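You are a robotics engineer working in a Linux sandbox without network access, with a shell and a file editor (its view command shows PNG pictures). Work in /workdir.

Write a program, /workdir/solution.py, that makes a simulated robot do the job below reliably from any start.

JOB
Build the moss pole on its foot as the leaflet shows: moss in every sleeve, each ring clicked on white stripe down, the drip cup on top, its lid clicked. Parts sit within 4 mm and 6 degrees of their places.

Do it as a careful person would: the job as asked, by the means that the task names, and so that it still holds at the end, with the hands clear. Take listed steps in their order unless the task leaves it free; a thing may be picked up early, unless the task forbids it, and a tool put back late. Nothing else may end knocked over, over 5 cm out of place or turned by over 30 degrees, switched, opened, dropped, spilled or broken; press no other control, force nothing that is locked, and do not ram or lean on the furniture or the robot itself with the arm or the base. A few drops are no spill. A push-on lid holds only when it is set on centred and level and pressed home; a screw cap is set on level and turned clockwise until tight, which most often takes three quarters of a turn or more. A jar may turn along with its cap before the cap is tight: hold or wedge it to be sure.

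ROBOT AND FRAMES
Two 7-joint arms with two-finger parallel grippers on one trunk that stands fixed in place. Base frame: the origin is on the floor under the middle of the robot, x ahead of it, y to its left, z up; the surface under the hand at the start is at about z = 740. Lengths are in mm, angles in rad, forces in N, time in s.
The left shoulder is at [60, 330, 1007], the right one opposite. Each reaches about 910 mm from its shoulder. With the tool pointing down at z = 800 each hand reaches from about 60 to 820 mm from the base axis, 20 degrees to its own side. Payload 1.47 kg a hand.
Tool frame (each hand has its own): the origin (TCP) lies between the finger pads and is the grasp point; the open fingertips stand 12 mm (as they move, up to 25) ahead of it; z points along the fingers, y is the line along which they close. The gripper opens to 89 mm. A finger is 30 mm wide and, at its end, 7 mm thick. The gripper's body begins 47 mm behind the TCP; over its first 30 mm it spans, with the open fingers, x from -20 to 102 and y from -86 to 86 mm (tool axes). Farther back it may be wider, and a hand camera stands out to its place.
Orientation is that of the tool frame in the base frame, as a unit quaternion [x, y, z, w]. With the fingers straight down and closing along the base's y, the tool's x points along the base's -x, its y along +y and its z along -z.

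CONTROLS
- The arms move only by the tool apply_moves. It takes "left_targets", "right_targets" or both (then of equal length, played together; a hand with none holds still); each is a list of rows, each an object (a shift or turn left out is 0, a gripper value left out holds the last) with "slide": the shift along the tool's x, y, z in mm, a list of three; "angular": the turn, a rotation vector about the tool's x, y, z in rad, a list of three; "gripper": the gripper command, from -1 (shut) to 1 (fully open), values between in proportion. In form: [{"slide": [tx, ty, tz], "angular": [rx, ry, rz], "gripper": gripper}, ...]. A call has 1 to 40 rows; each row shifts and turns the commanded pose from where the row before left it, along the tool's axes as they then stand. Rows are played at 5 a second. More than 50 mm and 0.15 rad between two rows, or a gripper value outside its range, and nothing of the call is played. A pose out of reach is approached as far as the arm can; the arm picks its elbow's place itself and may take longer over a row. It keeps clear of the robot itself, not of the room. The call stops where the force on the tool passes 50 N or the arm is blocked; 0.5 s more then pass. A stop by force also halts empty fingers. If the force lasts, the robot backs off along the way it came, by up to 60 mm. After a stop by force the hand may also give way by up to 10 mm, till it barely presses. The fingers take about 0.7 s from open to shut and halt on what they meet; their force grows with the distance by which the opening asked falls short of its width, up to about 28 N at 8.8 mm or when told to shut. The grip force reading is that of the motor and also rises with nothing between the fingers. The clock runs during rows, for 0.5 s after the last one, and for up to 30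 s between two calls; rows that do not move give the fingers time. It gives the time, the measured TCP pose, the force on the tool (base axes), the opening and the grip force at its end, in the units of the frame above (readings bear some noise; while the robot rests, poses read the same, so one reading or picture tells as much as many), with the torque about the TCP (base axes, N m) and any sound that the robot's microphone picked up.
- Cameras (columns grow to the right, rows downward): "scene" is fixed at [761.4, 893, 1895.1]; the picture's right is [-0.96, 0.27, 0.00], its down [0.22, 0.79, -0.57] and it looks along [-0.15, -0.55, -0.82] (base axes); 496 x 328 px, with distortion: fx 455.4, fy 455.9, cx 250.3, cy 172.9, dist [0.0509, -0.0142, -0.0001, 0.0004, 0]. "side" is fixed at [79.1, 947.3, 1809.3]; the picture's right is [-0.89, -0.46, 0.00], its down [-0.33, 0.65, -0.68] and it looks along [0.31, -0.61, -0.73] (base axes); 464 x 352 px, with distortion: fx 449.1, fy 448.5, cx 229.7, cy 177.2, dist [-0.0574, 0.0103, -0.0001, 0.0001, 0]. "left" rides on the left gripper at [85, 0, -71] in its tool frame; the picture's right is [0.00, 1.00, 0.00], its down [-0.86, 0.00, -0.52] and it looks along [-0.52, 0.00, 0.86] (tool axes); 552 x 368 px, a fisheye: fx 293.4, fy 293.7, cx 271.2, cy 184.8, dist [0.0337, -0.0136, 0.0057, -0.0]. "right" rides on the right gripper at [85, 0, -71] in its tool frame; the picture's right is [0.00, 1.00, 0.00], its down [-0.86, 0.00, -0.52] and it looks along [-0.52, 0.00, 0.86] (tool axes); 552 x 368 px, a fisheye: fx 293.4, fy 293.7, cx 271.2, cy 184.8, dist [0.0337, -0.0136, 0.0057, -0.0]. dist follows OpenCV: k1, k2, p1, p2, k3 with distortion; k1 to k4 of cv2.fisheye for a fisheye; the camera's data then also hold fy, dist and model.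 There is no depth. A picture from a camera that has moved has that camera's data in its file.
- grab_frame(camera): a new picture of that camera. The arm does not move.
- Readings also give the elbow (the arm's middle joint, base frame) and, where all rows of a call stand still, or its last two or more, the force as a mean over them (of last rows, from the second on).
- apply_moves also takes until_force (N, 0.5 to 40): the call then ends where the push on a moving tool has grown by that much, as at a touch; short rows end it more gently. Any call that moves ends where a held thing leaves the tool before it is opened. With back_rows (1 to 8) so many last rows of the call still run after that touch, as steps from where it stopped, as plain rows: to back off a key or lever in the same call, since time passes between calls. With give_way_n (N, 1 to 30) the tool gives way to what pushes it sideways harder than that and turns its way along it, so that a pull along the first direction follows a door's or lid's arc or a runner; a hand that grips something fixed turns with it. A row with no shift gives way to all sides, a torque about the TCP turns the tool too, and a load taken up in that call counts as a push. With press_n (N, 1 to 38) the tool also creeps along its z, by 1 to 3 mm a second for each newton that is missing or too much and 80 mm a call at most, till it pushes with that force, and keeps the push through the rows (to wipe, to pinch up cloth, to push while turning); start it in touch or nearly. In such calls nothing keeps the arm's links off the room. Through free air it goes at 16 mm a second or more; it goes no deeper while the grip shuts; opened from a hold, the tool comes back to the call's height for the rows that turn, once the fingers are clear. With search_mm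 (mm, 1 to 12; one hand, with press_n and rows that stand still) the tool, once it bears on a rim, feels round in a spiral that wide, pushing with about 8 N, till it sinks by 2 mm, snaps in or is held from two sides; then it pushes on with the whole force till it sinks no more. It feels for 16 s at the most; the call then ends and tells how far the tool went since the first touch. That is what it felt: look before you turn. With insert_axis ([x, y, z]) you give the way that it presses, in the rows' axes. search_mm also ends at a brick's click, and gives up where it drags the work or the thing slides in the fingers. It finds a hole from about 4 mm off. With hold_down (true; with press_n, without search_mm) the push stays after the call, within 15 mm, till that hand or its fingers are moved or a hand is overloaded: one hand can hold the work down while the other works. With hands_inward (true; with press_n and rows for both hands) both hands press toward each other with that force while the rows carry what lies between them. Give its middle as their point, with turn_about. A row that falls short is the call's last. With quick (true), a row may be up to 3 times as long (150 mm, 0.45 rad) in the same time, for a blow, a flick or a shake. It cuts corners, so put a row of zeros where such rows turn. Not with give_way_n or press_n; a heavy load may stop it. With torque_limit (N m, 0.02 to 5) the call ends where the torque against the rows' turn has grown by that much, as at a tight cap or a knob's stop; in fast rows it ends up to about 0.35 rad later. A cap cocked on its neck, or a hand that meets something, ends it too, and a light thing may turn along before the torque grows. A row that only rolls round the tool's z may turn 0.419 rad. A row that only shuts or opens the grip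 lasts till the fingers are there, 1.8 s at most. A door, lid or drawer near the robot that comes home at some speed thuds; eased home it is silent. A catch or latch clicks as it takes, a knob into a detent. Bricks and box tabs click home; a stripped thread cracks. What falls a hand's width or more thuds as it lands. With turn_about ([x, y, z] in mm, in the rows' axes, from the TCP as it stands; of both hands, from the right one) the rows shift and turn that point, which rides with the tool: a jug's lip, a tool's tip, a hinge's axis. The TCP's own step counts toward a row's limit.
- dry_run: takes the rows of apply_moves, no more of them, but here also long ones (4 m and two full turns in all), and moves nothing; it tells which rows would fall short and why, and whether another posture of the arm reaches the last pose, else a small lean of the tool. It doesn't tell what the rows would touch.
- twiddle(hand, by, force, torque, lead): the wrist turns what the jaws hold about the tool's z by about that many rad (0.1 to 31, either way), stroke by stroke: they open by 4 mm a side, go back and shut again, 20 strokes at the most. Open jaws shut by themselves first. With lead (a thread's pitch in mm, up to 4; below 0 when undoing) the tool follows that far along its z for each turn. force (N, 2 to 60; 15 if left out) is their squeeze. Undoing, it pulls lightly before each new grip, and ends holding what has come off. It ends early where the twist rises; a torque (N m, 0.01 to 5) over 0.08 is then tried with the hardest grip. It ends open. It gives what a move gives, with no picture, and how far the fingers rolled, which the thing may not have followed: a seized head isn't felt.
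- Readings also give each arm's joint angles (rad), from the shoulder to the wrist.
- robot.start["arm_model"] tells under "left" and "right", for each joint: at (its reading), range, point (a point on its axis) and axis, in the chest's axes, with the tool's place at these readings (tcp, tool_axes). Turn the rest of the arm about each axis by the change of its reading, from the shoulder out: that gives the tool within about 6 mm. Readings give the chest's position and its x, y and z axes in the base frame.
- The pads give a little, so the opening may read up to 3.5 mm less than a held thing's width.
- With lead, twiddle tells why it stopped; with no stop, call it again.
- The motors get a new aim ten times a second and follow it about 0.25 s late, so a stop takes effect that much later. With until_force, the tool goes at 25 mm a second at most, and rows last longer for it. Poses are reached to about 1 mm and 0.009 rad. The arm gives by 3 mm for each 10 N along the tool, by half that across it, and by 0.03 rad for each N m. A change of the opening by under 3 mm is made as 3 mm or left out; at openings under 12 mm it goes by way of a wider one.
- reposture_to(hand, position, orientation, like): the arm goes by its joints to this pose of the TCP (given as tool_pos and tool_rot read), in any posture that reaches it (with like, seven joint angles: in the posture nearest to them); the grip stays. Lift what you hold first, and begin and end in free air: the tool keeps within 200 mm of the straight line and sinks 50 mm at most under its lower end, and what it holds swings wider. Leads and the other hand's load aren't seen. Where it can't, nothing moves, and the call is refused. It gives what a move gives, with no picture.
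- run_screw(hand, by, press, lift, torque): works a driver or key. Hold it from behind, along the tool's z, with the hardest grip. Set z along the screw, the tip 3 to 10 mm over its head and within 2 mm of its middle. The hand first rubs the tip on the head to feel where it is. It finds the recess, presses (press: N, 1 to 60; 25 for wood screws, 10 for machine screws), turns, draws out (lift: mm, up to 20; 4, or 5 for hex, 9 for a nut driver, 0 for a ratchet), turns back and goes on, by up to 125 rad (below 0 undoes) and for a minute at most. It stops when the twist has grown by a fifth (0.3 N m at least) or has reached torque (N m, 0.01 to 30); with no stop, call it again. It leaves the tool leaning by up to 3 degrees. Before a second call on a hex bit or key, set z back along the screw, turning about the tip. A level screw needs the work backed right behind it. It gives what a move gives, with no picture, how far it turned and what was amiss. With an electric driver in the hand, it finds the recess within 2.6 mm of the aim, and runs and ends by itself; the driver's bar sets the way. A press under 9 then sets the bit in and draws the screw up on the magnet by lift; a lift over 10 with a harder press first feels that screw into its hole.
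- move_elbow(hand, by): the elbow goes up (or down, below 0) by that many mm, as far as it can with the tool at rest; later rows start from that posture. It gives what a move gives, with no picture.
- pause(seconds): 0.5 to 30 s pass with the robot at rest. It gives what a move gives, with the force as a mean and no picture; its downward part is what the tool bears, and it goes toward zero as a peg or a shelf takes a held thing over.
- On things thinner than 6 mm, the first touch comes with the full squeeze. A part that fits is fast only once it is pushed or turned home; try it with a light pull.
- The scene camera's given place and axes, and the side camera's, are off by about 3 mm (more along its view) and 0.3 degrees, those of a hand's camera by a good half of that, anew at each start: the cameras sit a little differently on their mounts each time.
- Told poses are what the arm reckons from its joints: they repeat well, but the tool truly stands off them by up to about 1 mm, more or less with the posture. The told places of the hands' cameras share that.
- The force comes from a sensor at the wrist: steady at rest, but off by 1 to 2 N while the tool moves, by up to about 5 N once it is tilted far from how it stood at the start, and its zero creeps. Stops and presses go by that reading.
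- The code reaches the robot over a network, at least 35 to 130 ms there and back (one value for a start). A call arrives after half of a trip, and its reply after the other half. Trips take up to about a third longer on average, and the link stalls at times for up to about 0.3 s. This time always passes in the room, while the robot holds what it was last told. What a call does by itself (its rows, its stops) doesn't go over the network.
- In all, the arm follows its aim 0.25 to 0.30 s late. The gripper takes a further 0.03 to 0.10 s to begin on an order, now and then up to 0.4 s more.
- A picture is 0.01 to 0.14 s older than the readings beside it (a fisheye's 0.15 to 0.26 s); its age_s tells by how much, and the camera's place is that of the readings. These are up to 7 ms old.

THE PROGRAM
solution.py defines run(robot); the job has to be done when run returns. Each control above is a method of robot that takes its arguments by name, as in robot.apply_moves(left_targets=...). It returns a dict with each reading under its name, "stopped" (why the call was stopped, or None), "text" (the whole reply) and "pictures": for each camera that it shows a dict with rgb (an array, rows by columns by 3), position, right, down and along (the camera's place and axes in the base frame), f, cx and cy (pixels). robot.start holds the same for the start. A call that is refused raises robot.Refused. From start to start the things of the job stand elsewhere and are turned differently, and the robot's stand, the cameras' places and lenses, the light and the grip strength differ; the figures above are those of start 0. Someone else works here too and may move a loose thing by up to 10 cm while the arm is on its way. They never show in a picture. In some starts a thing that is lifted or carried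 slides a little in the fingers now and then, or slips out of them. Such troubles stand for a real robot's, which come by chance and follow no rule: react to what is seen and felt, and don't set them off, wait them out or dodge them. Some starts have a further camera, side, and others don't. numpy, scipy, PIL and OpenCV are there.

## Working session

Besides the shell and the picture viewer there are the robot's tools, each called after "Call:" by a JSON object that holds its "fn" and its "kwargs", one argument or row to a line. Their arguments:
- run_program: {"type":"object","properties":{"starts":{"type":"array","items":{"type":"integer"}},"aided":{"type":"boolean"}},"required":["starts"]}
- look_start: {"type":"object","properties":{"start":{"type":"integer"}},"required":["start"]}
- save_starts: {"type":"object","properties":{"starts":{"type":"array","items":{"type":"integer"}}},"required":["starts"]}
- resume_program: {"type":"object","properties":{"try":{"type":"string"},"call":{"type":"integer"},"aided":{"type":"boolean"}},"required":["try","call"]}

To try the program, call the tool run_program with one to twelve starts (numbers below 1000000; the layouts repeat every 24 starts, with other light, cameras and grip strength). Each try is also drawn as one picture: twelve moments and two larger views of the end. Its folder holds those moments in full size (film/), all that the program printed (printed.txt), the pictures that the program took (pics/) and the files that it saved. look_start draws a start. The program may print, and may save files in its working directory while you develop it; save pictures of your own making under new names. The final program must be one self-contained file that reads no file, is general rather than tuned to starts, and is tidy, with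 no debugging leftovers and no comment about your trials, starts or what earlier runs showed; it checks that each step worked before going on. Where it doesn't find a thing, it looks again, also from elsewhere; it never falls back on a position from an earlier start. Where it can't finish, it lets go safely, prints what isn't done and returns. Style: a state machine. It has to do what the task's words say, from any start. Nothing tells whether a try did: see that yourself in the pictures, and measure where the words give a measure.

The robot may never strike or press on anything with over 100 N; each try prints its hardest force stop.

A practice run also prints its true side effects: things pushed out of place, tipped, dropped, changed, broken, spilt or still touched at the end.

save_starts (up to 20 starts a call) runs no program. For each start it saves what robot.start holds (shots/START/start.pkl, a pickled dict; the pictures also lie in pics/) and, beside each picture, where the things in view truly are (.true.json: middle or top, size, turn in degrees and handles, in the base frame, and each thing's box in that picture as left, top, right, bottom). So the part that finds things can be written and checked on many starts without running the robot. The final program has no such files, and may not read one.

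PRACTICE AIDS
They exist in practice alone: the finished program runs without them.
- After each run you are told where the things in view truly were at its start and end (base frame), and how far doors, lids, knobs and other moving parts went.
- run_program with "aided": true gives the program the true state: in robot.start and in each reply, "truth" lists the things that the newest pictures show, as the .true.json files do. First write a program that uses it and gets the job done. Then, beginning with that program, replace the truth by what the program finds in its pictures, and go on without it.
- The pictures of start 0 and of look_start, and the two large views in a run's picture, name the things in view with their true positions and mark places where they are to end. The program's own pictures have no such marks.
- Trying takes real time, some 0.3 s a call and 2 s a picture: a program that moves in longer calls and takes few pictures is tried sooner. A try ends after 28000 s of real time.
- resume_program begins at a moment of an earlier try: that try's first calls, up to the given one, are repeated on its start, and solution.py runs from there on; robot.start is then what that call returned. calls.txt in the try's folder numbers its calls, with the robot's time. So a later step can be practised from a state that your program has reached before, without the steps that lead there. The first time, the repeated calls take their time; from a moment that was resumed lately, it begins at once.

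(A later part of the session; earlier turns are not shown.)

```bash
cd /workdir && cat src/00_head.py src/a_geom.py src/a2_parts.py src/b_arm.py src/e_hand.py
```

```text
"""Builds the moss pole on its foot: three times sleeve, moss and ring, then the cup and its lid.

The hand cameras find the parts by their colours and outlines. A model of the arms chooses a hand,
a grasp and a way that keep clear of everything else. A state machine takes each part through
fetching, aiming, seating and checking, and goes back a step wherever a check fails.
Lengths are in mm, angles in rad, forces in N.
"""

from dataclasses import dataclass, field, replace
from enum import Enum, auto
from itertools import islice, product

import cv2
import numpy as np
from scipy.spatial.transform import Rotation

HANDS = ("left", "right")
TABLE_Z = 740.0
BOARD_Z = 749.0
BOARD_SIZE = (320.0, 840.0)
FULL_OPENING = 89.0
LEVER = 250.0  # mm of error that count as much as one rad


# --------------------------------------------------------------------------------------------
# Geometry
# --------------------------------------------------------------------------------------------

UP = np.array([0.0, 0.0, 1.0])


def unit(v):
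    v = np.asarray(v, float)
    return v / np.maximum(np.linalg.norm(v, axis=-1, keepdims=True), 1e-12)


def turn(axis, angle):
    """The rotation matrix for a turn about a unit axis."""
    return Rotation.from_rotvec(np.asarray(axis, float) * angle).as_matrix()


def turn_onto(a, b):
    """The smallest rotation that takes the direction a to the direction b."""
    normal = np.cross(a, b)
    if np.linalg.norm(normal) < 1e-9:
        normal = across(a)[0]
    return turn(unit(normal), angle_between(a, b))


def angle_between(a, b):
    return float(np.arctan2(np.linalg.norm(np.cross(a, b)), np.dot(a, b)))


def across(axis):
    """Two unit vectors square to an axis and to each other; the first is level."""
    first = unit(np.cross(UP, axis) if abs(axis[2]) < 0.9999 else np.cross(axis, [1.0, 0.0, 0.0]))
    return first, np.cross(axis, first)


def pose(position, axes=np.eye(3)):
    """A 4 x 4 pose."""
    result = np.eye(4)
    result[:3, :3], result[:3, 3] = axes, position
    return result


def shifted(tool, shift):
    return pose(tool[:3, 3] + shift, tool[:3, :3])


def placed(frame, points):
    """Points given in a frame, as seen from outside it."""
    return points @ frame[:3, :3].T + frame[:3, 3]


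def pointing_down(yaw=0.0, pitch=0.0):
    """Tool axes with the fingers down; the camera looks along the yaw, farther with more pitch."""
    return turn(UP, yaw) @ turn([0, -1, 0], pitch) @ np.diag([-1.0, 1.0, -1.0])
# --------------------------------------------------------------------------------------------
# The kit
# --------------------------------------------------------------------------------------------

@dataclass(frozen=True)
class Kind:
    """A round part of the kit. Heights count from its bottom."""

    name: str
    pieces: tuple  # convex solids of revolution, each a list of (radius, height)
    width: float = 0.0  # across the place where it is held from above
    finger_floor: float = 0.0  # the fingers stay above this when it goes onto the pole
    sink: float = 0.0  # how far its bottom goes below the rim that takes it
    drop: float = 0.0  # it is let go so far above its place
    clicks: bool = False
    lying_lean: float = np.pi / 2  # of its axis when it has fallen over

    @property
    def radius(self):
        return max(r for piece in self.pieces for r, _ in piece)

    @property
    def height(self):
        return max(z for piece in self.pieces for _, z in piece)

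    @property
    def waist(self):
        """The middle of its widest piece, where it is held from the side."""
        widest = max(self.pieces, key=max)
        return (widest[0][1] + widest[-1][1]) / 2


FOOT = Kind("foot", (((62, 0), (62, 9)), ((28, 9), (28, 28))))
SLEEVE = Kind("sleeve", (((24, 0), (24, 85)),), width=48, finger_floor=55, sink=16)
MOSS = Kind("moss", (((17, 0), (20.4, 5.5), (20.4, 73.5), (17, 79)),), width=40, finger_floor=57, sink=82, drop=29)
RING = Kind("ring", (((28, 0), (28, 29)),), width=56, finger_floor=4, sink=10, clicks=True)
CUP = Kind("cup", (((23.5, 0), (24, 18)), ((24, 18), (27, 22), (27, 50))),
           width=54, finger_floor=23, sink=16, lying_lean=1.42)
LID = Kind("lid", (((23, 0), (23, 7)), ((28, 7), (28, 10), (9, 14)), ((9, 14), (9, 27))),
           width=18, finger_floor=15, sink=7, clicks=True, lying_lean=2.41)
STEPS = (SLEEVE, MOSS, RING) * 3 + (CUP, LID)
STRIPE_TOP = 8.0  # a ring is white up to here
RING_SHELF = (10.0, 13.0)  # the heights of the lower and upper face of its shelf
RING_HOLE = 10.0  # the radius of the hole in that
CUP_MOUTH = 24.0  # the inner radius of the cup's rim


@dataclass(eq=False)
class Part:
    """A part and its pose: the middle of its bottom and the direction to its top."""

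    kind: Kind
    base: np.ndarray
    axis: np.ndarray = field(default_factory=UP.copy)
    sunk: float = 0.0  # so much of it is hidden in the part below

    @property
    def frame(self):
        return pose(self.base, np.column_stack([*across(self.axis), self.axis]))

    @property
    def middle(self):
        return self.at(self.kind.height / 2)

    @property
    def top(self):
        return self.at(self.kind.height)

    @property
    def lean(self):
        return angle_between(self.axis, UP)

    @property
    def heading(self):
        return np.arctan2(self.axis[1], self.axis[0])

    @property
    def lying(self):
        return 0.45 < self.lean < np.pi - 0.45

    @property
    def lowest(self):
        """The height of its lowest point."""
        return min(self.at(z)[2] - r * np.sin(self.lean) for piece in self.kind.pieces for r, z in piece)

    def at(self, height):
        return self.base + height * self.axis

    def centred(self, middle, axis):
        """The same part with its middle and axis elsewhere."""
        return replace(self, base=middle - axis * self.kind.height / 2, axis=axis)

    def moved(self, frame):
        return replace(self, base=placed(frame, self.base), axis=frame[:3, :3] @ self.axis)

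    def flipped(self):
        return self.centred(self.middle, -self.axis)

    def laid(self, heading):
        """The same part fallen over, with its top towards a heading."""
        lean = self.kind.lying_lean
        return self.centred(self.middle, turn(UP, heading) @ [np.sin(lean), 0.0, np.cos(lean)])

    def resting(self, level):
        """The same part, raised or lowered until it touches that level."""
        return replace(self, base=self.base + (level - self.lowest) * UP)

    def hulls(self, pieces=None):
        """For each convex piece, points whose hull it is."""
        angles = np.linspace(0, 2 * np.pi, 24, endpoint=False)
        circle, frame = np.column_stack([np.cos(angles), np.sin(angles), 0 * angles]), self.frame
        return [placed(frame, np.vstack([r * circle + z * UP for r, z in piece]))
                for piece in pieces or self.kind.pieces]

    def coloured_pieces(self, eye):
        """The pieces that show the part's own colour to this eye."""
        floor = self.sunk
        if self.kind is RING and (eye - self.base) @ self.axis > 0:
            floor = STRIPE_TOP
        return [[(r, max(z, floor)) for r, z in piece]
                for piece in self.kind.pieces if piece[-1][1] > floor]

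    def distance(self, points):
        """How far points are from the part, which counts as solid."""
        along = (points - self.base) @ self.axis
        off = np.sqrt(np.maximum(np.sum((points - self.base) ** 2, -1) - along ** 2, 0))
        nearest = np.inf
        for piece in self.kind.pieces:
            side = off - max(r for r, _ in piece)
            end = np.maximum(piece[0][1] - along, along - piece[-1][1])
            outside = np.hypot(np.maximum(side, 0), np.maximum(end, 0))
            nearest = np.minimum(nearest, outside + np.minimum(np.maximum(side, end), 0))
        return nearest


def fingertip(opening):
    """How far the fingertips stand ahead of the TCP; they swing forward as they close."""
    return np.sqrt(55.0 ** 2 - (opening / 2 - 9.0) ** 2) - 30.5


@dataclass
class Board:
    """The kit board: its middle and the directions across it (away from the robot) and along it."""

    middle: np.ndarray
    axes: np.ndarray

    def excess(self, points):
        """How far points are past its edges, across it and along it; negative over the board."""
        return np.abs((points[..., :2] - self.middle) @ self.axes) - np.array(BOARD_SIZE) / 2

    def outside(self, points):
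        return self.excess(points).max(-1)

    def outward(self, point):
        """The way out over the edge that is nearest to a point."""
        axis = self.axes[:, np.argmax(self.excess(point))]
        return np.append(axis * np.sign((point[:2] - self.middle) @ axis), 0.0)

    def beyond(self, points):
        """How far points are past its far edge, where the leaflet stands."""
        return (points[..., :2] - self.middle) @ self.axes[:, 0] - BOARD_SIZE[0] / 2

    def level(self, points):
        """The height of whatever is under the points, board or table."""
        return np.where(self.outside(points) < 0, BOARD_Z, TABLE_Z)


# --------------------------------------------------------------------------------------------
# The arms
# --------------------------------------------------------------------------------------------

class Arm:
    """Kinematics of one arm. Its methods work on stacks of postures and poses."""

    def __init__(self, start, hand):
        model = start["arm_model"][hand]
        chest = pose(start["chest position"], np.array(start["chest axes"]).T)
        self.at = np.array(model["at"])
        self.low, self.high = np.array(model["range"]).T
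        self.points = placed(chest, np.array(model["point"]))
        self.axes = unit(np.array(model["axis"]) @ chest[:3, :3].T)
        self.tool = chest @ pose(model["tcp"], np.array(model["tool_axes"]).T)
        self.shoulder = self.points[1]
        self.outward = np.sign(self.shoulder[1])

    def links(self, q):
        """For each link, the rigid motion away from the model's reference posture."""
        change = (q - self.at)[:, :, None, None]
        skew = np.cross(np.eye(3)[None], self.axes[:, None, :])
        turns = np.eye(3) + np.sin(change) * skew + (1 - np.cos(change)) * (skew @ skew)
        moves = np.tile(np.eye(4), (len(q), 7, 1, 1))
        moves[:, :, :3, :3] = turns
        moves[:, :, :3, 3] = self.points - np.einsum("kjab,jb->kja", turns, self.points)
        for joint in range(1, 7):
            moves[:, joint] = moves[:, joint - 1] @ moves[:, joint]
        return moves

    def tools(self, q):
        return self.links(q)[:, 6] @ self.tool

    def step_towards(self, q, goals, elbow_out=None):
        """One damped Newton step; returns the change of the joints and what was amiss (mm)."""
        moves = self.links(q)
        tools = moves[:, 6] @ self.tool
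        axes = np.einsum("kjab,jb->kja", moves[:, :, :3, :3], self.axes)
        points = np.einsum("kjab,jb->kja", moves[:, :, :3, :3], self.points) + moves[:, :, :3, 3]
        twist = Rotation.from_matrix(goals[:, :3, :3] @ tools[:, :3, :3].transpose(0, 2, 1))
        error = [goals[:, :3, 3] - tools[:, :3, 3], LEVER * twist.as_rotvec()]
        slope = [np.cross(axes, tools[:, None, :3, 3] - points), LEVER * axes]
        if elbow_out is not None:
            side = self.outward * unit(np.cross(UP, goals[:, :3, 3] - self.shoulder))
            error.append((elbow_out - np.sum((points[:, 3] - self.shoulder) * side, 1))[:, None])
            swing = np.cross(axes, points[:, None, 3] - points) @ side[:, :, None]
            swing[:, 3:] = 0
            slope.append(swing)
        error, slope = np.concatenate(error, 1), np.concatenate(slope, 2)
        amiss = np.linalg.norm(error, axis=1)
        damping = (10 + 0.1 * amiss ** 2)[:, None, None] * np.eye(7)
        change = np.linalg.solve(slope @ slope.transpose(0, 2, 1) + damping, slope @ error[:, :, None])
        return change[:, :, 0], amiss

    def follow(self, q, goals, steps=4, margin=0.12):
        """Where the joints go when the tool slides to the goals, and whether it gets there."""
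        for _ in range(steps):
            q = q + self.step_towards(q, goals)[0]
        return q, (self.step_towards(q, goals)[1] < 2.0) & self.within_range(q, margin)

    def solve(self, goals, elbow_out, wrist_over):
        """Elbow-up postures for the goals, with the elbow so many mm outward of its plane.

        With wrist_over the forearm is rolled half round, which reaches nearer to the shoulder.
        """
        reach = goals[:, :3, 3] - self.shoulder
        q = np.tile([0.0, -0.3, 0.0, 2.0, 0.0, 1.2, 0.0], (len(goals), 1))
        q[:, 1] = np.where(np.linalg.norm(reach, axis=1) > 520, 0.4, -0.4)
        q[:, 0] = np.arctan2(reach[:, 1], reach[:, 0]) * self.axes[0, 2]
        q[wrist_over, 4:6] = np.pi, -1.2
        facing = np.einsum("kab,ka->kb", self.tools(q)[:, :3, :3], goals[:, :3, 1])
        roll = np.sign(self.axes[6] @ self.tool[:3, 2])
        q[:, 6] = roll * np.arctan2(-facing[:, 0], facing[:, 1])
        for _ in range(22):
            change, amiss = self.step_towards(q, goals, elbow_out)
            q = q + change
        q[:, [0, 2, 4, 6]] = (q[:, [0, 2, 4, 6]] + np.pi) % (2 * np.pi) - np.pi
        return q, (amiss < 2.0) & self.within_range(q)

    def within_range(self, q, margin=0.12):
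        inside = np.all((q > self.low + margin) & (q < self.high - margin), axis=1)
        return inside & (q[:, 3] > 0.53 + margin)

    def strain(self, q):
        """The seconds that it is worth to keep so far from the joints' ends and from full stretch."""
        room = np.minimum(q - self.low, self.high - q).min(axis=1)
        return 3 * ramp(room, 0.45, 0.12) ** 2 + 3 * ramp(q[:, 3], 2.3, 2.7)


class Hand:
    """One arm with its gripper and camera: the commands to it and what it last reported."""

    def __init__(self, robot, name):
        self.robot, self.name, self.arm = robot, name, Arm(robot.start, name)
        self.held = None  # the part in its fingers, in the tool frame
        self.held_width = 0.0
        self.misreads = []  # how much too high its camera saw each part that stood on the board
        self.snapped = False
        self.read(robot.start)
        self.aim = self.tool  # the commanded pose

    def read(self, reply):
        def own(key):
            return np.array(reply[f"{self.name}_{key}"], float)

        self.tool = pose(own("tool_pos"), Rotation.from_quat(own("tool_rot")).as_matrix())
        self.joints, self.opening = own("joint angles"), float(own("grip_width"))
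        self.stopped = reply.get("stopped")
        self.snapped |= any(line.startswith("heard") and ("snap" in line or "click" in line)
                            for line in reply.get("text", "").splitlines())

    @property
    def misread(self):
        return float(np.median(self.misreads or [0.0]))

    @property
    def lost_load(self):
        return self.held is not None and self.opening < self.held_width - 8

    @property
    def fits_on_pole(self):
        """Whether the held part can be put on the pole without the fingers touching that."""
        held, tip = self.held, fingertip(self.held_width)
        lowest = min((np.array([x, 0, tip]) - held.base) @ held.axis for x in (-15, 15))
        return lowest + self.misread > held.kind.finger_floor - 4 and angle_between(held.axis, -UP) < 0.6

    def play(self, rows, **options):
        """Plays rows; tells whether they all ran."""
        for first in range(0, len(rows), 40):
            self.read(self.robot.apply_moves(**{f"{self.name}_targets": rows[first:first + 40]}, **options))
            if self.stopped:
                self.aim = self.tool
                return False
        return True

    def slide(self, *legs, opening=None, **options):
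        """Moves the tool in straight lines; each leg is a pose and the length of a row in mm."""
        rows = []
        for goal, step in legs:
            shift = goal[:3, 3] - self.aim[:3, 3]
            twist = Rotation.from_matrix(self.aim[:3, :3].T @ goal[:3, :3]).as_rotvec()
            count = int(max(np.linalg.norm(shift) / step, np.linalg.norm(twist) / 0.1)) + 1
            for index in range(count):
                axes = self.aim[:3, :3] @ turn(twist, index / count)
                rows.append({"slide": (shift @ axes / count).tolist(), "angular": (twist / count).tolist()})
            self.aim = goal
        if opening is not None:
            rows[0]["gripper"] = 2 * opening / FULL_OPENING - 1
        return self.play(rows, **options)

    def rise(self, height, opening=None):
        return self.slide((shifted(self.aim, height * UP), 25), opening=opening)

    def grip(self, opening):
        self.play([{"gripper": 2 * opening / FULL_OPENING - 1}])

    def reposture(self, joints):
        """Goes by the joints to a posture; tells whether it got there."""
        goal = self.arm.tools(joints[None])[0]
        try:
            self.read(self.robot.reposture_to(
                hand=self.name, position=goal[:3, 3].tolist(), like=joints.tolist(),
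                orientation=Rotation.from_matrix(goal[:3, :3]).as_quat().tolist()))
        except self.robot.Refused:
            return False
        self.aim = self.tool if self.stopped else goal
        return not self.stopped

    def rest(self):
        self.read(self.robot.pause(seconds=0.5))

    def look(self):
        self.rest()
        return View(self.robot.grab_frame(camera=self.name)["pictures"][self.name], self.tool, self.opening)
```

```bash
cd /workdir && cat src/f_plan.py
```

```text
# --------------------------------------------------------------------------------------------
# Planning
# --------------------------------------------------------------------------------------------

LEAST_GAP = 5.0
CAMERA = np.array([85.0, 0.0, -71.0])
LOOK_GAP = 25.0  # between the held part and the pole while both are looked at
LOOK_ANGLE = 0.22  # between the fingers' direction and the camera's line to the pole then
CLEAR_HEIGHT = BOARD_Z + 110  # above all loose parts
STRAIGHT_TILTS = (0.0, 0.2, 0.4)  # of the fingers against a part's axis, to put it on the pole
STEEP_TILTS = (0.55, 0.8, 1.05)  # to stand a lying part up
OVER_TILTS = (1.85, 2.1, 2.35, 2.6)  # to lay down one that is the wrong way up
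YAWS = np.linspace(0, 2 * np.pi, 24, endpoint=False)


def gripper_balls(opening):
    """Balls (x, y, z, radius) that stand for the gripper in the tool frame; fingers are points."""
    half, tip = opening / 2, fingertip(opening)
    balls = [(90, 0, -79, 25), (55, 0, -105, 20), (-42, 0, -90, 23), (-42, 0, -108, 23),
             (0, 0, -64, 23), (0, 0, -165, 45), (0, 0, -205, 45), (0, 0, -250, 48)]
    for side in (-1, 1):
        balls += [(x, side * (half + y), tip - z, 0)
                  for x in (-15, 15) for y, z in ((0, 0), (7, 0), (13, 8), (13, 26), (15, 42))]
        balls += [(0, side * (half + 7), tip, 0), (0, side * (half + 13), tip - 17, 0),
                  (0, side * (half + 12), tip - 54, 17), (0, side * (half + 26), tip - 76, 21),
                  (0, side * 34, -64, 24), (0, side * 27, -100, 32), (0, side * 20, -135, 38)]
    return np.array(balls, float)


def load_balls(held):
    """Balls that stand for a held part in the tool frame."""
    if held is None:
        return np.zeros((0, 4))
    return np.array([(*held.at(share * held.kind.height), held.kind.radius) for share in (0.25, 0.5, 0.75)])


def all_placed(frames, points):
    return np.einsum("kab,nb->kna", frames[:, :3, :3], points) + frames[:, None, :3, 3]


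def arm_balls(arm, postures, opening, held=None):
    """Centres (for each posture) and radii of balls that stand for an arm, upper arm first."""
    links, points = arm.links(postures), arm.points
    upper = points[1] + np.linspace(0, 1, 5)[:, None] * (points[2] - points[1])
    back = arm.axes[4] * np.dot(points[3] - points[4], arm.axes[4])
    elbow = np.array([points[3], points[4] + 0.85 * back, points[4] + 0.65 * back])
    bulge = np.outer([40, 72, 72, 0], arm.outward * arm.axes[5])
    fore = points[4] + np.outer([0.45, 0.25, 0.0, 0.0], back) + bulge
    tool = np.vstack([gripper_balls(opening), load_balls(held)])
    centres = [all_placed(links[:, 1], upper), all_placed(links[:, 3], elbow), all_placed(links[:, 4], fore),
               all_placed(links[:, 6] @ arm.tool, tool[:, :3])]
    return np.concatenate(centres, 1), np.concatenate([[65] * 5, [85, 60, 55, 50, 45, 50, 58], tool[:, 3]])


def travel_time(starts, ends):
    return 0.9 + 1.1 * np.abs(ends - starts).max(-1)


def carry_time(starts, ends):
    """With a load, the wrist cannot turn over, and the shoulder had better not."""
    crossings = starts * ends < 0
    return np.where(crossings[..., 5], np.inf, travel_time(starts, ends) + crossings[..., 1])


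def crowding(gap):
    """The seconds that it is worth to avoid so narrow a gap."""
    return np.where(gap < LEAST_GAP, np.inf, 8 * ramp(gap, 22, LEAST_GAP) ** 2)


def from_the_side(tilt):
    return abs(tilt) > max(STRAIGHT_TILTS)


def grasp_width(kind, tilt):
    return 2 * kind.radius if from_the_side(tilt) else kind.width


def finger_opening(width):
    return min(width + 26.0, FULL_OPENING)


def raised(tools, heights):
    result = tools.copy()
    result[:, 2, 3] += heights
    return result


@dataclass
class Stops:
    """Ways to work at one place: the tool poses there, postures to come in from, and their costs."""

    tools: np.ndarray
    postures: np.ndarray
    costs: np.ndarray


@dataclass
class Plan:
    """Which hand takes which part how, and whether only to put it down again elsewhere."""

    cost: float
    hand: Hand
    part: Part
    grasp: np.ndarray
    width: float
    posture: np.ndarray
    relay: bool

    def grasp_of(self, part):
        """The same grasp for the part as it now stands."""
        change = turn_onto(self.part.axis, part.axis)
        return pose(part.middle + change @ (self.grasp[:3, 3] - self.part.middle), change @ self.grasp[:3, :3])


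class Planner:
    """Chooses grasps, postures and ways that keep clear of the scene and of the robot itself."""

    def __init__(self, scene, hands):
        self.scene, self.hands = scene, hands
        self.parked = {hand: self.viewpoint(hand, 270, 570, 1180) for hand in hands}

    @staticmethod
    def viewpoint(hand, x, y, z=1130):
        """A posture from which the hand's camera looks down at the table; y counts to its side."""
        side = hand.arm.outward
        goal = pose([x, side * y, z], pointing_down(-side * 0.35, -0.26))
        return hand.arm.solve(goal[None], np.array([80.0]), np.array([False]))[0][0]

    def other(self, hand):
        return next(other for other in self.hands if other is not hand)

    def room_gaps(self, centres, radii, ignore=()):
        """For each set of balls, the least gap to the parts, the table and the leaflet."""
        board, heights = self.scene.board, centres[..., 2]
        floor = np.where(board.outside(centres) < radii + 4, BOARD_Z, TABLE_Z)
        gaps = [heights - floor + np.where(radii == 0, 3 * (heights - floor), 0),
                self.scene.leaflet_distance(centres), 720 - np.abs(centres[..., 1])]
        gaps += [part.distance(centres) for part in self.scene.parts if part not in ignore]
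        return np.min(np.min(gaps, axis=0) - radii, axis=1)

    def gaps(self, hand, postures, opening, held=None, ignore=(), other_parked=True):
        """For each posture, the least gap between this arm and anything else."""
        centres, radii = arm_balls(hand.arm, postures, opening, held)
        other = self.other(hand)
        other_posture = self.parked[other] if other_parked else other.joints
        other_centres, other_radii = arm_balls(other.arm, other_posture[None], FULL_OPENING)
        columns = [arm.shoulder - drop * UP for arm in (hand.arm, other.arm) for drop in range(70, 400, 55)]
        fixed = np.vstack([other_centres[0, other_radii > 20], columns])
        fixed_radii = np.concatenate([other_radii[other_radii > 20] + 20, np.full(len(columns), 75)])
        far = (np.arange(len(radii)) >= 7) & (radii > 0)
        to_fixed = np.linalg.norm(centres[:, far, None] - fixed, axis=3) - fixed_radii - radii[far, None]
        to_self = np.linalg.norm(centres[:, 11:, None] - centres[:, None, :5], axis=3) - 70 - radii[11:, None]
        return np.min([self.room_gaps(centres[:, 5:], radii[5:], ignore),
                       to_fixed.min((1, 2)), to_self.min((1, 2))], axis=0)

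    def stops(self, hand, entries, tools, openings, ignore, held=None):
        """All postures from which the tool can slide from an entry pose to its working pose.

        The first opening is that at the entry; the fingers pass through the others at work.
        """
        free = np.all([self.room_gaps(all_placed(tools, balls[:, :3]), balls[:, 3], ignore) > LEAST_GAP
                       for balls in map(gripper_balls, openings[1:])], axis=0)
        index, elbow, over = (a.ravel() for a in np.meshgrid(np.flatnonzero(free), (80, 170, -80), (0, 1)))
        if len(index) == 0:
            return None
        postures, usable = hand.arm.solve(entries[index], elbow, over > 0)
        if not usable.any():
            return None
        index, postures, costs = index[usable], postures[usable], (3.0 * over + 0.5 * (elbow != 80))[usable]
        gap, now = self.gaps(hand, postures, openings[0], held), postures
        above = raised(tools, entries[:, 2, 3] - tools[:, 2, 3])
        for goals in (above, (above + tools) / 2, tools):
            now, usable = hand.arm.follow(now, goals[index])
            gap = np.min([gap] + [self.gaps(hand, now, opening, None, ignore) for opening in openings[1:]], 0)
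            costs = costs + np.where(usable, 0.0, np.inf)
        costs = costs + crowding(gap) + hand.arm.strain(postures) + hand.arm.strain(now)
        usable = np.isfinite(costs)
        return Stops(tools[index][usable], postures[usable], costs[usable]) if usable.any() else None

    @staticmethod
    def grasps(part, tilt):
        """Tool poses all round a part, with the fingers leaning by the tilt against its axis."""
        kind = part.kind
        level = across(part.axis)[0]
        own_axes = np.column_stack([np.cross(level, part.axis), level, part.axis])
        axes = np.array([own_axes @ pointing_down(yaw, tilt) for yaw in YAWS])
        axes = axes[axes[:, 2, 2] < -0.45]
        if from_the_side(tilt):
            point, depth = part.at(kind.waist), 9.0
        else:
            point, depth = part.at(kind.finger_floor + 15 * abs(np.sin(tilt))), 0.0
        ahead = fingertip(grasp_width(kind, tilt)) - depth
        return np.array([pose(point - ahead * a[:, 2], a) for a in axes])

    @staticmethod
    def hover_heights(tools):
        """How far above a grasp the hand comes in."""
        return np.maximum(CLEAR_HEIGHT + 20 - tools[..., 2, 3], 60.0)

    def pick_stops(self, hand, part, tilt):
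        tools, width = self.grasps(part, tilt), grasp_width(part.kind, tilt)
        if len(tools) == 0:
            return None
        openings = FULL_OPENING, finger_opening(width), width
        return self.stops(hand, raised(tools, self.hover_heights(tools)), tools, openings, [part])

    @staticmethod
    def tools_for(held, place, axes):
        """The tool poses with these axes that bring a held part's middle to that of a place."""
        return np.array([pose(place.middle - a @ held.middle, a) for a in axes])

    @staticmethod
    def turned_axes(held, lean):
        """Tool axes for all yaws that give a held part this lean, with the fingers mostly down."""
        axis = pointing_down() @ held.axis
        wanted = np.array([np.copysign(np.sin(lean), axis[0]), 0.0, np.cos(lean)])
        return np.array([turn(UP, yaw) @ turn_onto(axis, wanted) @ pointing_down() for yaw in YAWS])

    @staticmethod
    def look_offset(held):
        """From where a held part is seated to where it and the pole's top are both in view."""
        sight = np.array([-np.sin(LOOK_ANGLE), 0.0, np.cos(LOOK_ANGLE)])
        rim = held.at(-LOOK_GAP)
        seen = CAMERA + sight * np.dot(rim - CAMERA, held.axis) / np.dot(sight, held.axis)
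        return held.at(held.kind.sink) - seen

    def pole_stops(self, hand, held):
        """Ways to put a held part on the pole."""
        kind, offset = held.kind, self.look_offset(held)
        tools = self.tools_for(held, self.scene.next_place(), self.turned_axes(held, 0.0))
        entries = np.array([shifted(tool, tool[:3, :3] @ offset) for tool in tools])
        openings = kind.width, finger_opening(kind.width)
        return self.stops(hand, entries, raised(tools, kind.drop), openings, self.scene.pole, held)

    def free_spots(self, hand, but):
        """Points on the board with room round them, handy for this hand and for the pole's."""
        scene, spots = self.scene, ground_at(BOARD_Z + 20)[::5, ::5].reshape(-1, 3)
        builder = min(self.hands, key=lambda h: np.linalg.norm(h.arm.shoulder - scene.pole[0].base))
        room = np.min([part.distance(spots) for part in scene.parts if part is not but], axis=0)
        costs = np.where((scene.board.outside(spots) < -55) & (room > 55), 0.0, np.inf)
        costs += np.maximum(110 - room, 0) + np.maximum(150 - scene.pole[0].distance(spots), 0)
        for arm in (hand.arm, builder.arm):
            costs += np.maximum(np.abs(np.linalg.norm((spots - arm.shoulder)[:, :2], axis=1) - 450) - 70, 0)
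        chosen = []
        while len(chosen) < 4 and np.isfinite(costs.min()):
            chosen.append(spots[np.argmin(costs)])
            costs[np.linalg.norm(spots - chosen[-1], axis=1) < 90] = np.inf
        return chosen

    def spot_stops(self, hand, held, width, but=None):
        """Ways to put a held part down on the board: upright if the wrist allows, else on its side.

        The lid is put down aslant then, and settles by itself.
        """
        lean = angle_between(held.axis, -UP) - max(STEEP_TILTS)
        lean = 0.0 if lean < 0.3 else lean if held.kind is LID else np.pi / 2
        axes, tools = self.turned_axes(held, lean), []
        for spot in self.free_spots(hand, but):
            place = held.centred(spot, axes[0] @ held.axis).resting(BOARD_Z)
            tools += list(self.tools_for(held, place, axes))
        if not tools:
            return None
        tools, openings = np.array(tools), (width, finger_opening(width), width)
        lowest = min(placed(tools[0], gripper_balls(opening)[:, :3])[:, 2].min() for opening in openings)
        tools = raised(tools, max(BOARD_Z + 2.5 - lowest, 0))
        return self.stops(hand, raised(tools, CLEAR_HEIGHT - BOARD_Z), tools, openings, [but], held)

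    def plans(self, parts, tilts, relay):
        """The best plan for each hand, part and tilt that has one."""
        for hand in self.hands:
            for tilt in sorted({sign * tilt for tilt in tilts for sign in (-1, 1)}):
                drops = None
                for part in parts:
                    picks, width = self.pick_stops(hand, part, tilt), grasp_width(part.kind, tilt)
                    if picks is None:
                        continue
                    held = part.moved(np.linalg.inv(picks.tools[0]))
                    drops = self.spot_stops(hand, held, width, part) if relay else drops or self.pole_stops(hand, held)
                    if drops is None:
                        continue
                    onward = (carry_time(picks.postures[:, None], drops.postures) + drops.costs).min(1)
                    costs = picks.costs + travel_time(hand.joints, picks.postures) + onward
                    costs += 8 * np.abs(picks.tools[:, 2, 1])
                    costs += 0 if relay else (35 if part.kind.clicks else 10) * abs(tilt)
                    costs += np.linalg.norm(part.base - self.scene.pole[0].base) / 60
                    best = np.argmin(costs)
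                    if np.isfinite(costs[best]):
                        yield Plan(costs[best], hand, part, picks.tools[best], width, picks.postures[best], relay)

    def choices(self):
        """Plans for the next step, best first: straight to the pole, by way of the board, or
        clearing a neighbour away."""
        wanted = [part for part in self.scene.loose if part.kind is self.scene.steps_left[0]]
        neighbours = [other for other in self.scene.loose if other not in wanted
                      and any(other.distance(part.middle) < 70 for part in wanted)]
        upright = [part for part in wanted if part.lean < 0.8]
        toppled = [part for part in wanted if part.lean > 1.9]
        all_tilts = STRAIGHT_TILTS + STEEP_TILTS
        for parts, tilts, relay in ((upright, STRAIGHT_TILTS, False), (wanted, all_tilts, True),
                                    (toppled, OVER_TILTS, True), (neighbours, all_tilts, True)):
            yield from sorted(self.plans(parts, tilts, relay), key=lambda plan: plan.cost)

    def can_slide(self, hand, goal, opening, ignore):
        """Whether the tool gets to a pose in a straight line, clear of everything but the ignored."""
        postures, start = hand.joints[None], hand.tool[:3, 3]
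        for share in (0.3, 0.6, 0.8, 1.0):
            step = pose(start + share * (goal[:3, 3] - start), goal[:3, :3])
            postures, usable = hand.arm.follow(postures, step[None], steps=6, margin=0.03)
            if not usable[0] or self.gaps(hand, postures, opening, None, ignore, other_parked=False)[0] < 1:
                return False
        return True

    def way_gaps(self, hand, starts, ends):
        """The least gap on each straight way of the joints; negative where it swings too wide."""
        shares = np.linspace(0, 1, 21)[:, None]
        postures = (starts[:, None] + shares * (ends - starts)[:, None]).reshape(-1, 7)
        gaps = self.gaps(hand, postures, hand.opening, hand.held, other_parked=False).reshape(-1, 21)
        path = hand.arm.tools(postures)[:, :3, 3].reshape(-1, 21, 3)
        swing = np.linalg.norm(path - path[:, :1] - shares * (path[:, -1:] - path[:, :1]), axis=2).max(1)
        sink = np.minimum(path[:, 0, 2], path[:, -1, 2]) - path[..., 2].min(1)
        allowed = np.minimum(25, np.minimum(gaps[:, :1] + 120 * shares.T, gaps[:, -1:] + 120 * (1 - shares.T)))
        return np.where((swing < 180) & (sink < 40), (gaps - allowed).min(1) + 3, -1.0)

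    def ways(self, hand, goal):
        """Lists of postures that lead to the goal with room to spare, quickest first."""
        start = hand.joints
        if self.gaps(hand, goal[None], hand.opening, hand.held, other_parked=False)[0] < 0:
            return
        if self.way_gaps(hand, start[None], goal[None])[0] > 0:
            yield [goal]
        middles = start + np.array([0, 0.25, 0.5, 0.75, 1])[:, None] * (goal - start)
        tools = hand.arm.tools(middles)
        outward = unit((tools[:, :3, 3] - hand.arm.shoulder) * [1, 1, 0])
        vias = [self.parked[hand][None]]
        for lift in (0, 60, 130, 210, 300):
            for spread in (0, -110, 110):
                goals = raised(tools, lift)
                goals[:, :3, 3] += spread * outward
                postures, usable = hand.arm.follow(middles, goals, steps=10)
                vias.append(postures[usable])
        vias = np.vstack(vias)
        vias = vias[(self.gaps(hand, vias, hand.opening, hand.held, other_parked=False) > 25)
                    & (np.isfinite(carry_time(start, vias)) | (hand.held is None))]
        if len(vias) == 0:
            return
        firsts = self.way_gaps(hand, np.tile(start, (len(vias), 1)), vias) > 0
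        lasts = self.way_gaps(hand, vias, np.tile(goal, (len(vias), 1))) > 0
        pairs = [(a, b) for a in np.flatnonzero(firsts) for b in np.flatnonzero(lasts)]
        pairs.sort(key=lambda p: travel_time(start, vias[p[0]]) + travel_time(vias[p[1]], goal)
                   + (p[0] != p[1]) * travel_time(vias[p[0]], vias[p[1]]))
        for a, b in pairs[:300]:
            if a == b:
                yield [vias[a], goal]
            elif self.way_gaps(hand, vias[[a]], vias[[b]])[0] > 0:
                yield [vias[a], vias[b], goal]
```

```bash
cd /workdir && cat src/g_build.py
```

```text
# --------------------------------------------------------------------------------------------
# The job
# --------------------------------------------------------------------------------------------

TOUCH_FORCE = 5.0
CLICK_FORCE = 25.0
PRESS_FORCES = (30.0, 38.0)
MOST_SETBACKS = 14  # for one step of the leaflet
VIEWPOINTS = ((380, 200), (330, 460), (500, 330), (300, 280), (480, 90), (480, 500))


class State(Enum):
    SURVEY = auto()
    CHOOSE = auto()
    APPROACH = auto()
    GRASP = auto()
    CARRY = auto()
    AIM = auto()
    SEAT = auto()
    CHECK = auto()
    PRESS = auto()
    SET_DOWN = auto()
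    RECOVER = auto()
    FINISH = auto()
    GIVE_UP = auto()


class Builder:
    """The state machine. Each state has a method of its name that returns the next state."""

    def __init__(self, robot):
        self.hands = [Hand(robot, name) for name in HANDS]
        self.scene = Scene(Board(np.array([450.0, -40.0]), np.eye(2)))
        self.planner = Planner(self.scene, self.hands)
        self.first_views = [(hand, View(robot.start["pictures"][hand.name], hand.tool, hand.opening))
                            for hand in self.hands]
        for hand, view in self.first_views:
            self.block_robot(hand, view)
        self.tones = {hand: np.array([0.3, -0.35, -0.7]) for hand in self.hands}
        self.plan = self.hand = self.rim = self.seat_pose = self.seated = None
        self.setbacks = self.presses = self.unfound = 0
        self.trouble, self.doubts = "", []

    def run(self):
        state = State.SURVEY
        while state is not None:
            state = getattr(self, state.name.lower())()

    def setback(self, trouble, state):
        """Notes what went wrong and goes back to a state, unless that has happened too often."""
        print(f"Step {len(self.scene.pole)}: {trouble}.")
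        self.trouble, self.setbacks = trouble, self.setbacks + 1
        return state if self.setbacks <= MOST_SETBACKS else State.GIVE_UP

    # Looking and moving

    def block_robot(self, hand, view):
        other = self.planner.other(hand)
        centres, radii = arm_balls(other.arm, other.joints[None], other.opening, other.held)
        view.block_balls(centres[0], radii + 12)

    def classify(self, hand, view):
        held = [hand.held.moved(hand.tool)] if hand.held else []
        tone = view.board_tone(self.scene.board, self.scene.parts + held)
        if tone is not None:
            self.tones[hand] = tone
        view.classify(self.tones[hand])

    def look(self, hand):
        view = hand.look()
        self.block_robot(hand, view)
        view.block_solid(self.scene.leaflet_distance)
        self.classify(hand, view)
        return view

    def find_table(self, taken):
        """Finds the board and the open table round it in the views that the hands have taken."""
        scene, views = self.scene, [view for _, view in taken]
        for _ in range(2):
            for hand, view in taken:
                self.classify(hand, view)
            scene.board = find_board(views) or scene.board
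        scene.open_table = find_open_table(views, scene.board)
        for view in views:
            view.block_solid(scene.leaflet_distance)

    def go(self, hand, posture):
        """Takes a hand to a posture by a clear way; tells whether it got there."""
        for _ in range(3):
            if np.abs(hand.joints - posture).max() < 0.05:
                return True
            start = hand.joints
            for way in islice(self.planner.ways(hand, posture), 8):
                if all(hand.reposture(waypoint) and not hand.lost_load for waypoint in way):
                    return True
                if hand.lost_load:
                    return False
                if np.abs(hand.joints - start).max() > 0.05:
                    break
            else:
                return False
        return False

    def park(self, hand):
        parked = self.planner.parked[hand]
        return self.go(hand, parked) or (hand.rise(60) and self.go(hand, parked))

    def go_to_stop(self, stops):
        """Takes the working hand to the best of the stops that it can get to."""
        hand = self.hand
        if stops is not None:
            costs = stops.costs + carry_time(hand.joints, stops.postures)
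            for index in np.argsort(costs)[:min(np.isfinite(costs).sum(), 6)]:
                if self.go(hand, stops.postures[index]):
                    return stops.tools[index]
                if hand.lost_load:
                    break
        return None

    def measure_load(self, view):
        """Finds how the held part sits in the fingers, and hides it in the view."""
        hand, slack = self.hand, (4, 4, 4, 0.08)
        part, quality = fit(hand.held.moved(hand.tool), [view], slack=slack)
        if quality < 0.8:
            pad = fingertip(hand.opening) * UP
            for down, aside, tilt in product((0, 6, 13), (-7, 0, 7), (-0.22, 0, 0.22)):
                swing = turn([0, 1, 0], tilt)
                guess = hand.held.moved(pose(pad - swing @ pad + [aside, 0, down], swing))
                other, other_quality = fit(guess.moved(hand.tool), [view], slack=(8, 8, 8, 0.15))
                if other_quality > quality + 0.15:
                    part, quality = other, other_quality
        if quality > 0.45:
            held = part.moved(np.linalg.inv(hand.tool))
            hand.held = held.centred(held.middle, unit(held.axis * [1, 0, 1]))
        view.blocked |= view.parts_mask([hand.held.moved(hand.tool)], grow=3)

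    def measure_socket(self, view):
        """The part that takes the next one, as this view shows it; None if it is not seen."""
        socket, best = self.scene.socket, (None, 0.45)
        for shift in ((0, 0), (6, 0), (-6, 0), (0, 6), (0, -6)):
            guess = socket.moved(pose([*shift, self.hand.misread]))
            found = fit(guess, [view], self.scene.others(socket), slack=(8, 8, 0.7, 0.02))
            best = max(best, found, key=lambda result: result[1])
            if best[1] > GOOD_FIT:
                break
        return best[0]

    def let_go(self):
        self.hand.grip(finger_opening(self.hand.held_width))
        self.hand.held = self.scene.in_hand = None

    def put_down(self, tool):
        """Lowers the held part to that pose of the tool, or until it touches, and lets go."""
        hand = self.hand
        hand.slide((shifted(tool, 60 * UP), 10), (shifted(tool, 8 * UP), 5), (shifted(tool, -8 * UP), 2),
                   until_force=TOUCH_FORCE)
        self.scene.loose.append(self.scene.rested(hand.held.moved(hand.tool)))
        self.let_go()
        hand.rise(self.planner.hover_heights(hand.aim))
        hand.grip(FULL_OPENING)

    def downward(self):
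        return (-UP @ self.hand.tool[:3, :3]).tolist()

    # The states

    def survey(self):
        """Looks over the table from one viewpoint after another until everything is found."""
        scene, taken, self.first_views = self.scene, self.first_views, []
        for count, (x, y) in enumerate(VIEWPOINTS, 1):
            for hand in sorted(self.hands, key=lambda h: h.arm.outward * h.tool[1, 3]):
                if self.go(hand, self.planner.viewpoint(hand, x, y, 1130 if len(scene.pole) < 8 else 1170)):
                    taken.append((hand, self.look(hand)))
            views = [view for _, view in taken]
            if count == 1:
                continue
            if not scene.pole:
                self.find_table(taken)
            if scene.find_foot(views):
                scene.loose = []
                scene.find_missing(views, margin=170.0 if count == 2 else 400.0)
                if scene.unfound == 0:
                    break
        self.unfound = scene.unfound
        if not scene.pole:
            return self.setback("the foot is not to be seen", State.GIVE_UP)
        if self.hand and self.hand.held:
            return State.CARRY
        if not any(part.kind is scene.steps_left[0] for part in scene.loose):
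            return self.setback(f"no {scene.steps_left[0].name} is to be seen", State.GIVE_UP)
        return State.CHOOSE

    def choose(self):
        """Picks a hand, a part and a grasp, and takes the hand over that part."""
        if not self.scene.steps_left:
            return State.FINISH
        if self.scene.unfound > self.unfound:
            return State.SURVEY
        self.unfound = self.scene.unfound
        for plan in self.planner.choices():
            if self.park(self.planner.other(plan.hand)) and self.go(plan.hand, plan.posture):
                self.plan, self.hand = plan, plan.hand
                return State.APPROACH
        return self.setback(f"there is no clear way to a {self.scene.steps_left[0].name}", State.SURVEY)

    def approach(self):
        """Looks at the part from close by and brings the open fingers down round it."""
        hand, plan = self.hand, self.plan
        self.scene.update(self.look(hand), wanted=self.scene.nearest(plan.part))
        part = self.scene.nearest(plan.part)
        if part is None or np.linalg.norm(part.middle - plan.part.middle) > 20:
            return self.setback(f"the {plan.part.kind.name} is not where it was seen", State.CHOOSE)
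        grasp, opening = plan.grasp_of(part), finger_opening(plan.width)
        if angle_between(part.axis, plan.part.axis) > 0.15 or not self.planner.can_slide(hand, grasp, opening, [part]):
            return self.setback(f"the {part.kind.name} needs another grasp", State.CHOOSE)
        self.plan = replace(plan, part=part, grasp=grasp)
        above = shifted(grasp, (hand.aim[2, 3] - grasp[2, 3]) * UP)
        if not hand.slide((above, 10), (grasp, 10), opening=opening, until_force=TOUCH_FORCE):
            hand.slide((above, 20), opening=opening)
            hand.grip(FULL_OPENING)
            return self.setback("the fingers met something on their way down", State.APPROACH)
        return State.GRASP

    def grasp(self):
        """Closes the fingers if the part is still between them, and lifts it."""
        hand, part = self.hand, self.plan.part
        hover = self.planner.hover_heights(self.plan.grasp)
        seen, quality = fit(part, [self.look(hand)], self.scene.others(part), slack=(8, 8, 4, 0.12))
        off = seen.middle - part.middle
        if quality > 0.4 and np.hypot(*off[:2]) < 7 and abs(off[2]) < 8 and angle_between(seen.axis, part.axis) < 0.15:
            hand.grip(0)
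            if abs(hand.opening - self.plan.width) < 4.5:
                held = seen.moved(np.linalg.inv(hand.tool))
                hand.held = held.centred(held.middle * [1, 0, 1], unit(held.axis * [1, 0, 1]))
                hand.held_width, hand.snapped = hand.opening, False
                if part.lean < 0.02:
                    hand.misreads.append(np.clip(off[2], -5, 5))
                self.scene.loose.remove(part)
                self.scene.in_hand = part.kind
                hand.rise(CLEAR_HEIGHT - part.lowest)
                return State.RECOVER if hand.lost_load else State.SET_DOWN if self.plan.relay else State.CARRY
            hand.grip(finger_opening(self.plan.width))
        elif quality > GOOD_FIT:
            self.scene.loose[self.scene.loose.index(part)] = self.scene.rested(seen)
        hand.rise(hover)
        hand.grip(FULL_OPENING)
        return self.setback(f"the {part.kind.name} is not between the fingers", State.APPROACH)

    def carry(self):
        """Takes the held part to where it and the pole's top are both in view."""
        hand = self.hand
        if hand.fits_on_pole and self.park(self.planner.other(hand)):
            if self.go_to_stop(self.planner.pole_stops(hand, hand.held)) is not None:
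                return State.AIM
        if hand.lost_load:
            return State.RECOVER
        return self.setback(f"the {hand.held.kind.name} cannot go on the pole as it is held", State.SET_DOWN)

    def aim(self):
        """Measures the held part and the pole in one picture, and lines the one up over the other."""
        hand, scene = self.hand, self.scene
        view, expected = self.look(hand), scene.socket
        if hand.lost_load:
            return State.RECOVER
        self.measure_load(view)
        scene.update(view)
        socket = self.measure_socket(view)
        if socket is None:
            return self.setback("the pole's top is not to be seen", State.SURVEY)
        scene.move_pole((socket.top - scene.socket.top) * [1, 1, 0])
        held = hand.held.moved(hand.tool)
        if np.linalg.norm(scene.socket.top - expected.top) > 15 or held.lean > 0.12 or not hand.fits_on_pole:
            return self.setback("the part or the pole has shifted", State.CARRY)
        axes = turn_onto(held.axis, UP) @ hand.tool[:3, :3]
        self.rim = scene.socket.top + hand.misread * UP
        self.seat_pose = pose(self.rim - held.kind.sink * UP - axes @ hand.held.base, axes)
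        hand.slide((shifted(self.seat_pose, (held.kind.sink + LOOK_GAP - 5) * UP), 15))
        return State.RECOVER if hand.lost_load else State.SEAT

    def seat(self):
        """Lowers the part into the pole, feels for the opening if need be, and pushes it home."""
        hand, kind = self.hand, self.hand.held.kind

        def height():
            return hand.tool[2, 3] - self.seat_pose[2, 3] - kind.drop

        def lower(start, *stages, force=TOUCH_FORCE):
            legs = [(shifted(start, (left - height()) * UP), step) for left, step in stages]
            return hand.slide(*legs, until_force=force)

        hand.rest()
        amiss = (self.rim - hand.held.moved(hand.tool).base) * [1, 1, 0]
        rim, end = kind.sink - kind.drop, 0.0 if kind.drop else -9.0
        free = lower(shifted(hand.aim, amiss), (height() - 3, 5), (rim + 4, 5), (max(rim - 6, 0), 2), (end, 3))
        if not free and not hand.lost_load and rim + 6 > height() > 4:
            hand.play([{}] * 3, press_n=9, search_mm=4, insert_axis=self.downward())
            hand.aim = hand.tool
            if 4 < height() < rim - 2:
                free = lower(hand.aim, (end, 3), force=2 * TOUCH_FORCE)
        if hand.lost_load:
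            return State.RECOVER
        if height() > 4 or (free and not kind.drop):
            hand.rise(rim + LOOK_GAP - height())
            return self.setback(f"the {kind.name} did not find its seat", State.CARRY)
        if kind.clicks and not hand.snapped:
            touching = hand.aim
            lower(touching, (height() - 18, 1.5), force=CLICK_FORCE)
            hand.slide((shifted(touching, (hand.tool[2, 3] - touching[2, 3]) * UP), 10))
        self.let_go()
        return State.CHECK

    def check(self):
        """Draws the hand back and looks whether the part sits on the pole."""
        hand, place = self.hand, self.scene.next_place()
        for _ in range(2):
            hand.rise(max(place.top[2] + 50 - hand.aim[2, 3], 30))
            hand.grip(FULL_OPENING)
            view = self.look(hand)
            self.seated = self.scene.find_seated(view, hand.misread)
            if self.seated:
                break
        else:
            return self.setback(f"the {place.kind.name} is not seen in its place", State.SURVEY)
        if place.kind.clicks and not hand.snapped:
            if self.presses < len(PRESS_FORCES):
                return State.PRESS
            self.doubts.append(f"the {place.kind.name} of step {len(self.scene.pole)} was not heard to click")
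        self.scene.pole.append(place)
        self.scene.update(view)
        self.setbacks = self.presses = 0
        return State.CHOOSE

    def press(self):
        """Pushes a ring home on its shelf, or the lid on its knob, with the shut fingers."""
        hand, place = self.hand, self.scene.next_place()
        height = place.at(RING_SHELF[1])[2] if place.kind is RING else place.top[2]
        axes = hand.tool[:3, :3]
        touching = pose(np.append(self.seated.top[:2], height + 3) - fingertip(0) * axes[:, 2], axes)
        above = shifted(touching, (place.top[2] + 12 - height) * UP)
        hand.grip(0)
        hand.slide((above, 10), (shifted(touching, 4 * UP), 3), (shifted(touching, -26 * UP), 1.5),
                   until_force=PRESS_FORCES[self.presses])
        hand.slide((above, 10))
        self.presses += 1
        return State.CHECK

    def set_down(self):
        """Stands the held part on a free spot of the board, to take it anew."""
        hand = self.hand
        tool = self.go_to_stop(self.planner.spot_stops(hand, hand.held, hand.held_width))
        if hand.lost_load:
            return State.RECOVER
        if tool is None:
            return self.setback(f"there is no room to put the {hand.held.kind.name} down", State.GIVE_UP)
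        planned, view = hand.held.moved(tool), self.look(hand)
        self.measure_load(view)
        self.scene.update(view)
        axes = turn_onto(tool[:3, :3] @ hand.held.axis, planned.axis) @ tool[:3, :3]
        tool = pose(planned.middle - axes @ hand.held.middle, axes)
        if (min(part.distance(planned.middle) for part in self.scene.parts) < planned.kind.radius + 15
                or not self.planner.can_slide(hand, tool, hand.opening, [])):
            return self.setback("the spot is not free", State.SET_DOWN)
        self.put_down(tool)
        self.scene.update(self.look(hand))
        self.setbacks += 1
        return State.CHOOSE if self.setbacks <= MOST_SETBACKS else State.GIVE_UP

    def recover(self):
        """Opens the empty hand and looks for the part that has left it, on the pole if it was over that."""
        hand, part = self.hand, self.hand.held.moved(self.hand.tool)
        over_pole = np.hypot(*(part.base - self.scene.socket.top)[:2]) < 90 and part.kind is self.scene.steps_left[0]
        self.let_go()
        hand.rise(max(CLEAR_HEIGHT + 60 - hand.aim[2, 3], 20))
        hand.grip(FULL_OPENING)
        return self.setback(f"the {part.kind.name} has slipped out of the fingers",
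                            State.CHECK if over_pole else State.SURVEY)

    def finish(self):
        for hand in self.hands:
            self.park(hand)
        print("Not sure: " + "; ".join(self.doubts) + "." if self.doubts else "The moss pole is built.")

    def give_up(self):
        """Puts back what is held, takes the hands away and tells what is left to do."""
        if self.hand and self.hand.held:
            self.go(self.hand, self.plan.posture)
            self.put_down(shifted(self.hand.aim, (self.plan.grasp[2, 3] - self.hand.aim[2, 3]) * UP))
        for hand in self.hands:
            self.park(hand)
        left = ", ".join(kind.name for kind in self.scene.steps_left)
        print(f"Not done, because {self.trouble}. Still to go on the pole: {left}.")


def run(robot):
    Builder(robot).run()
```

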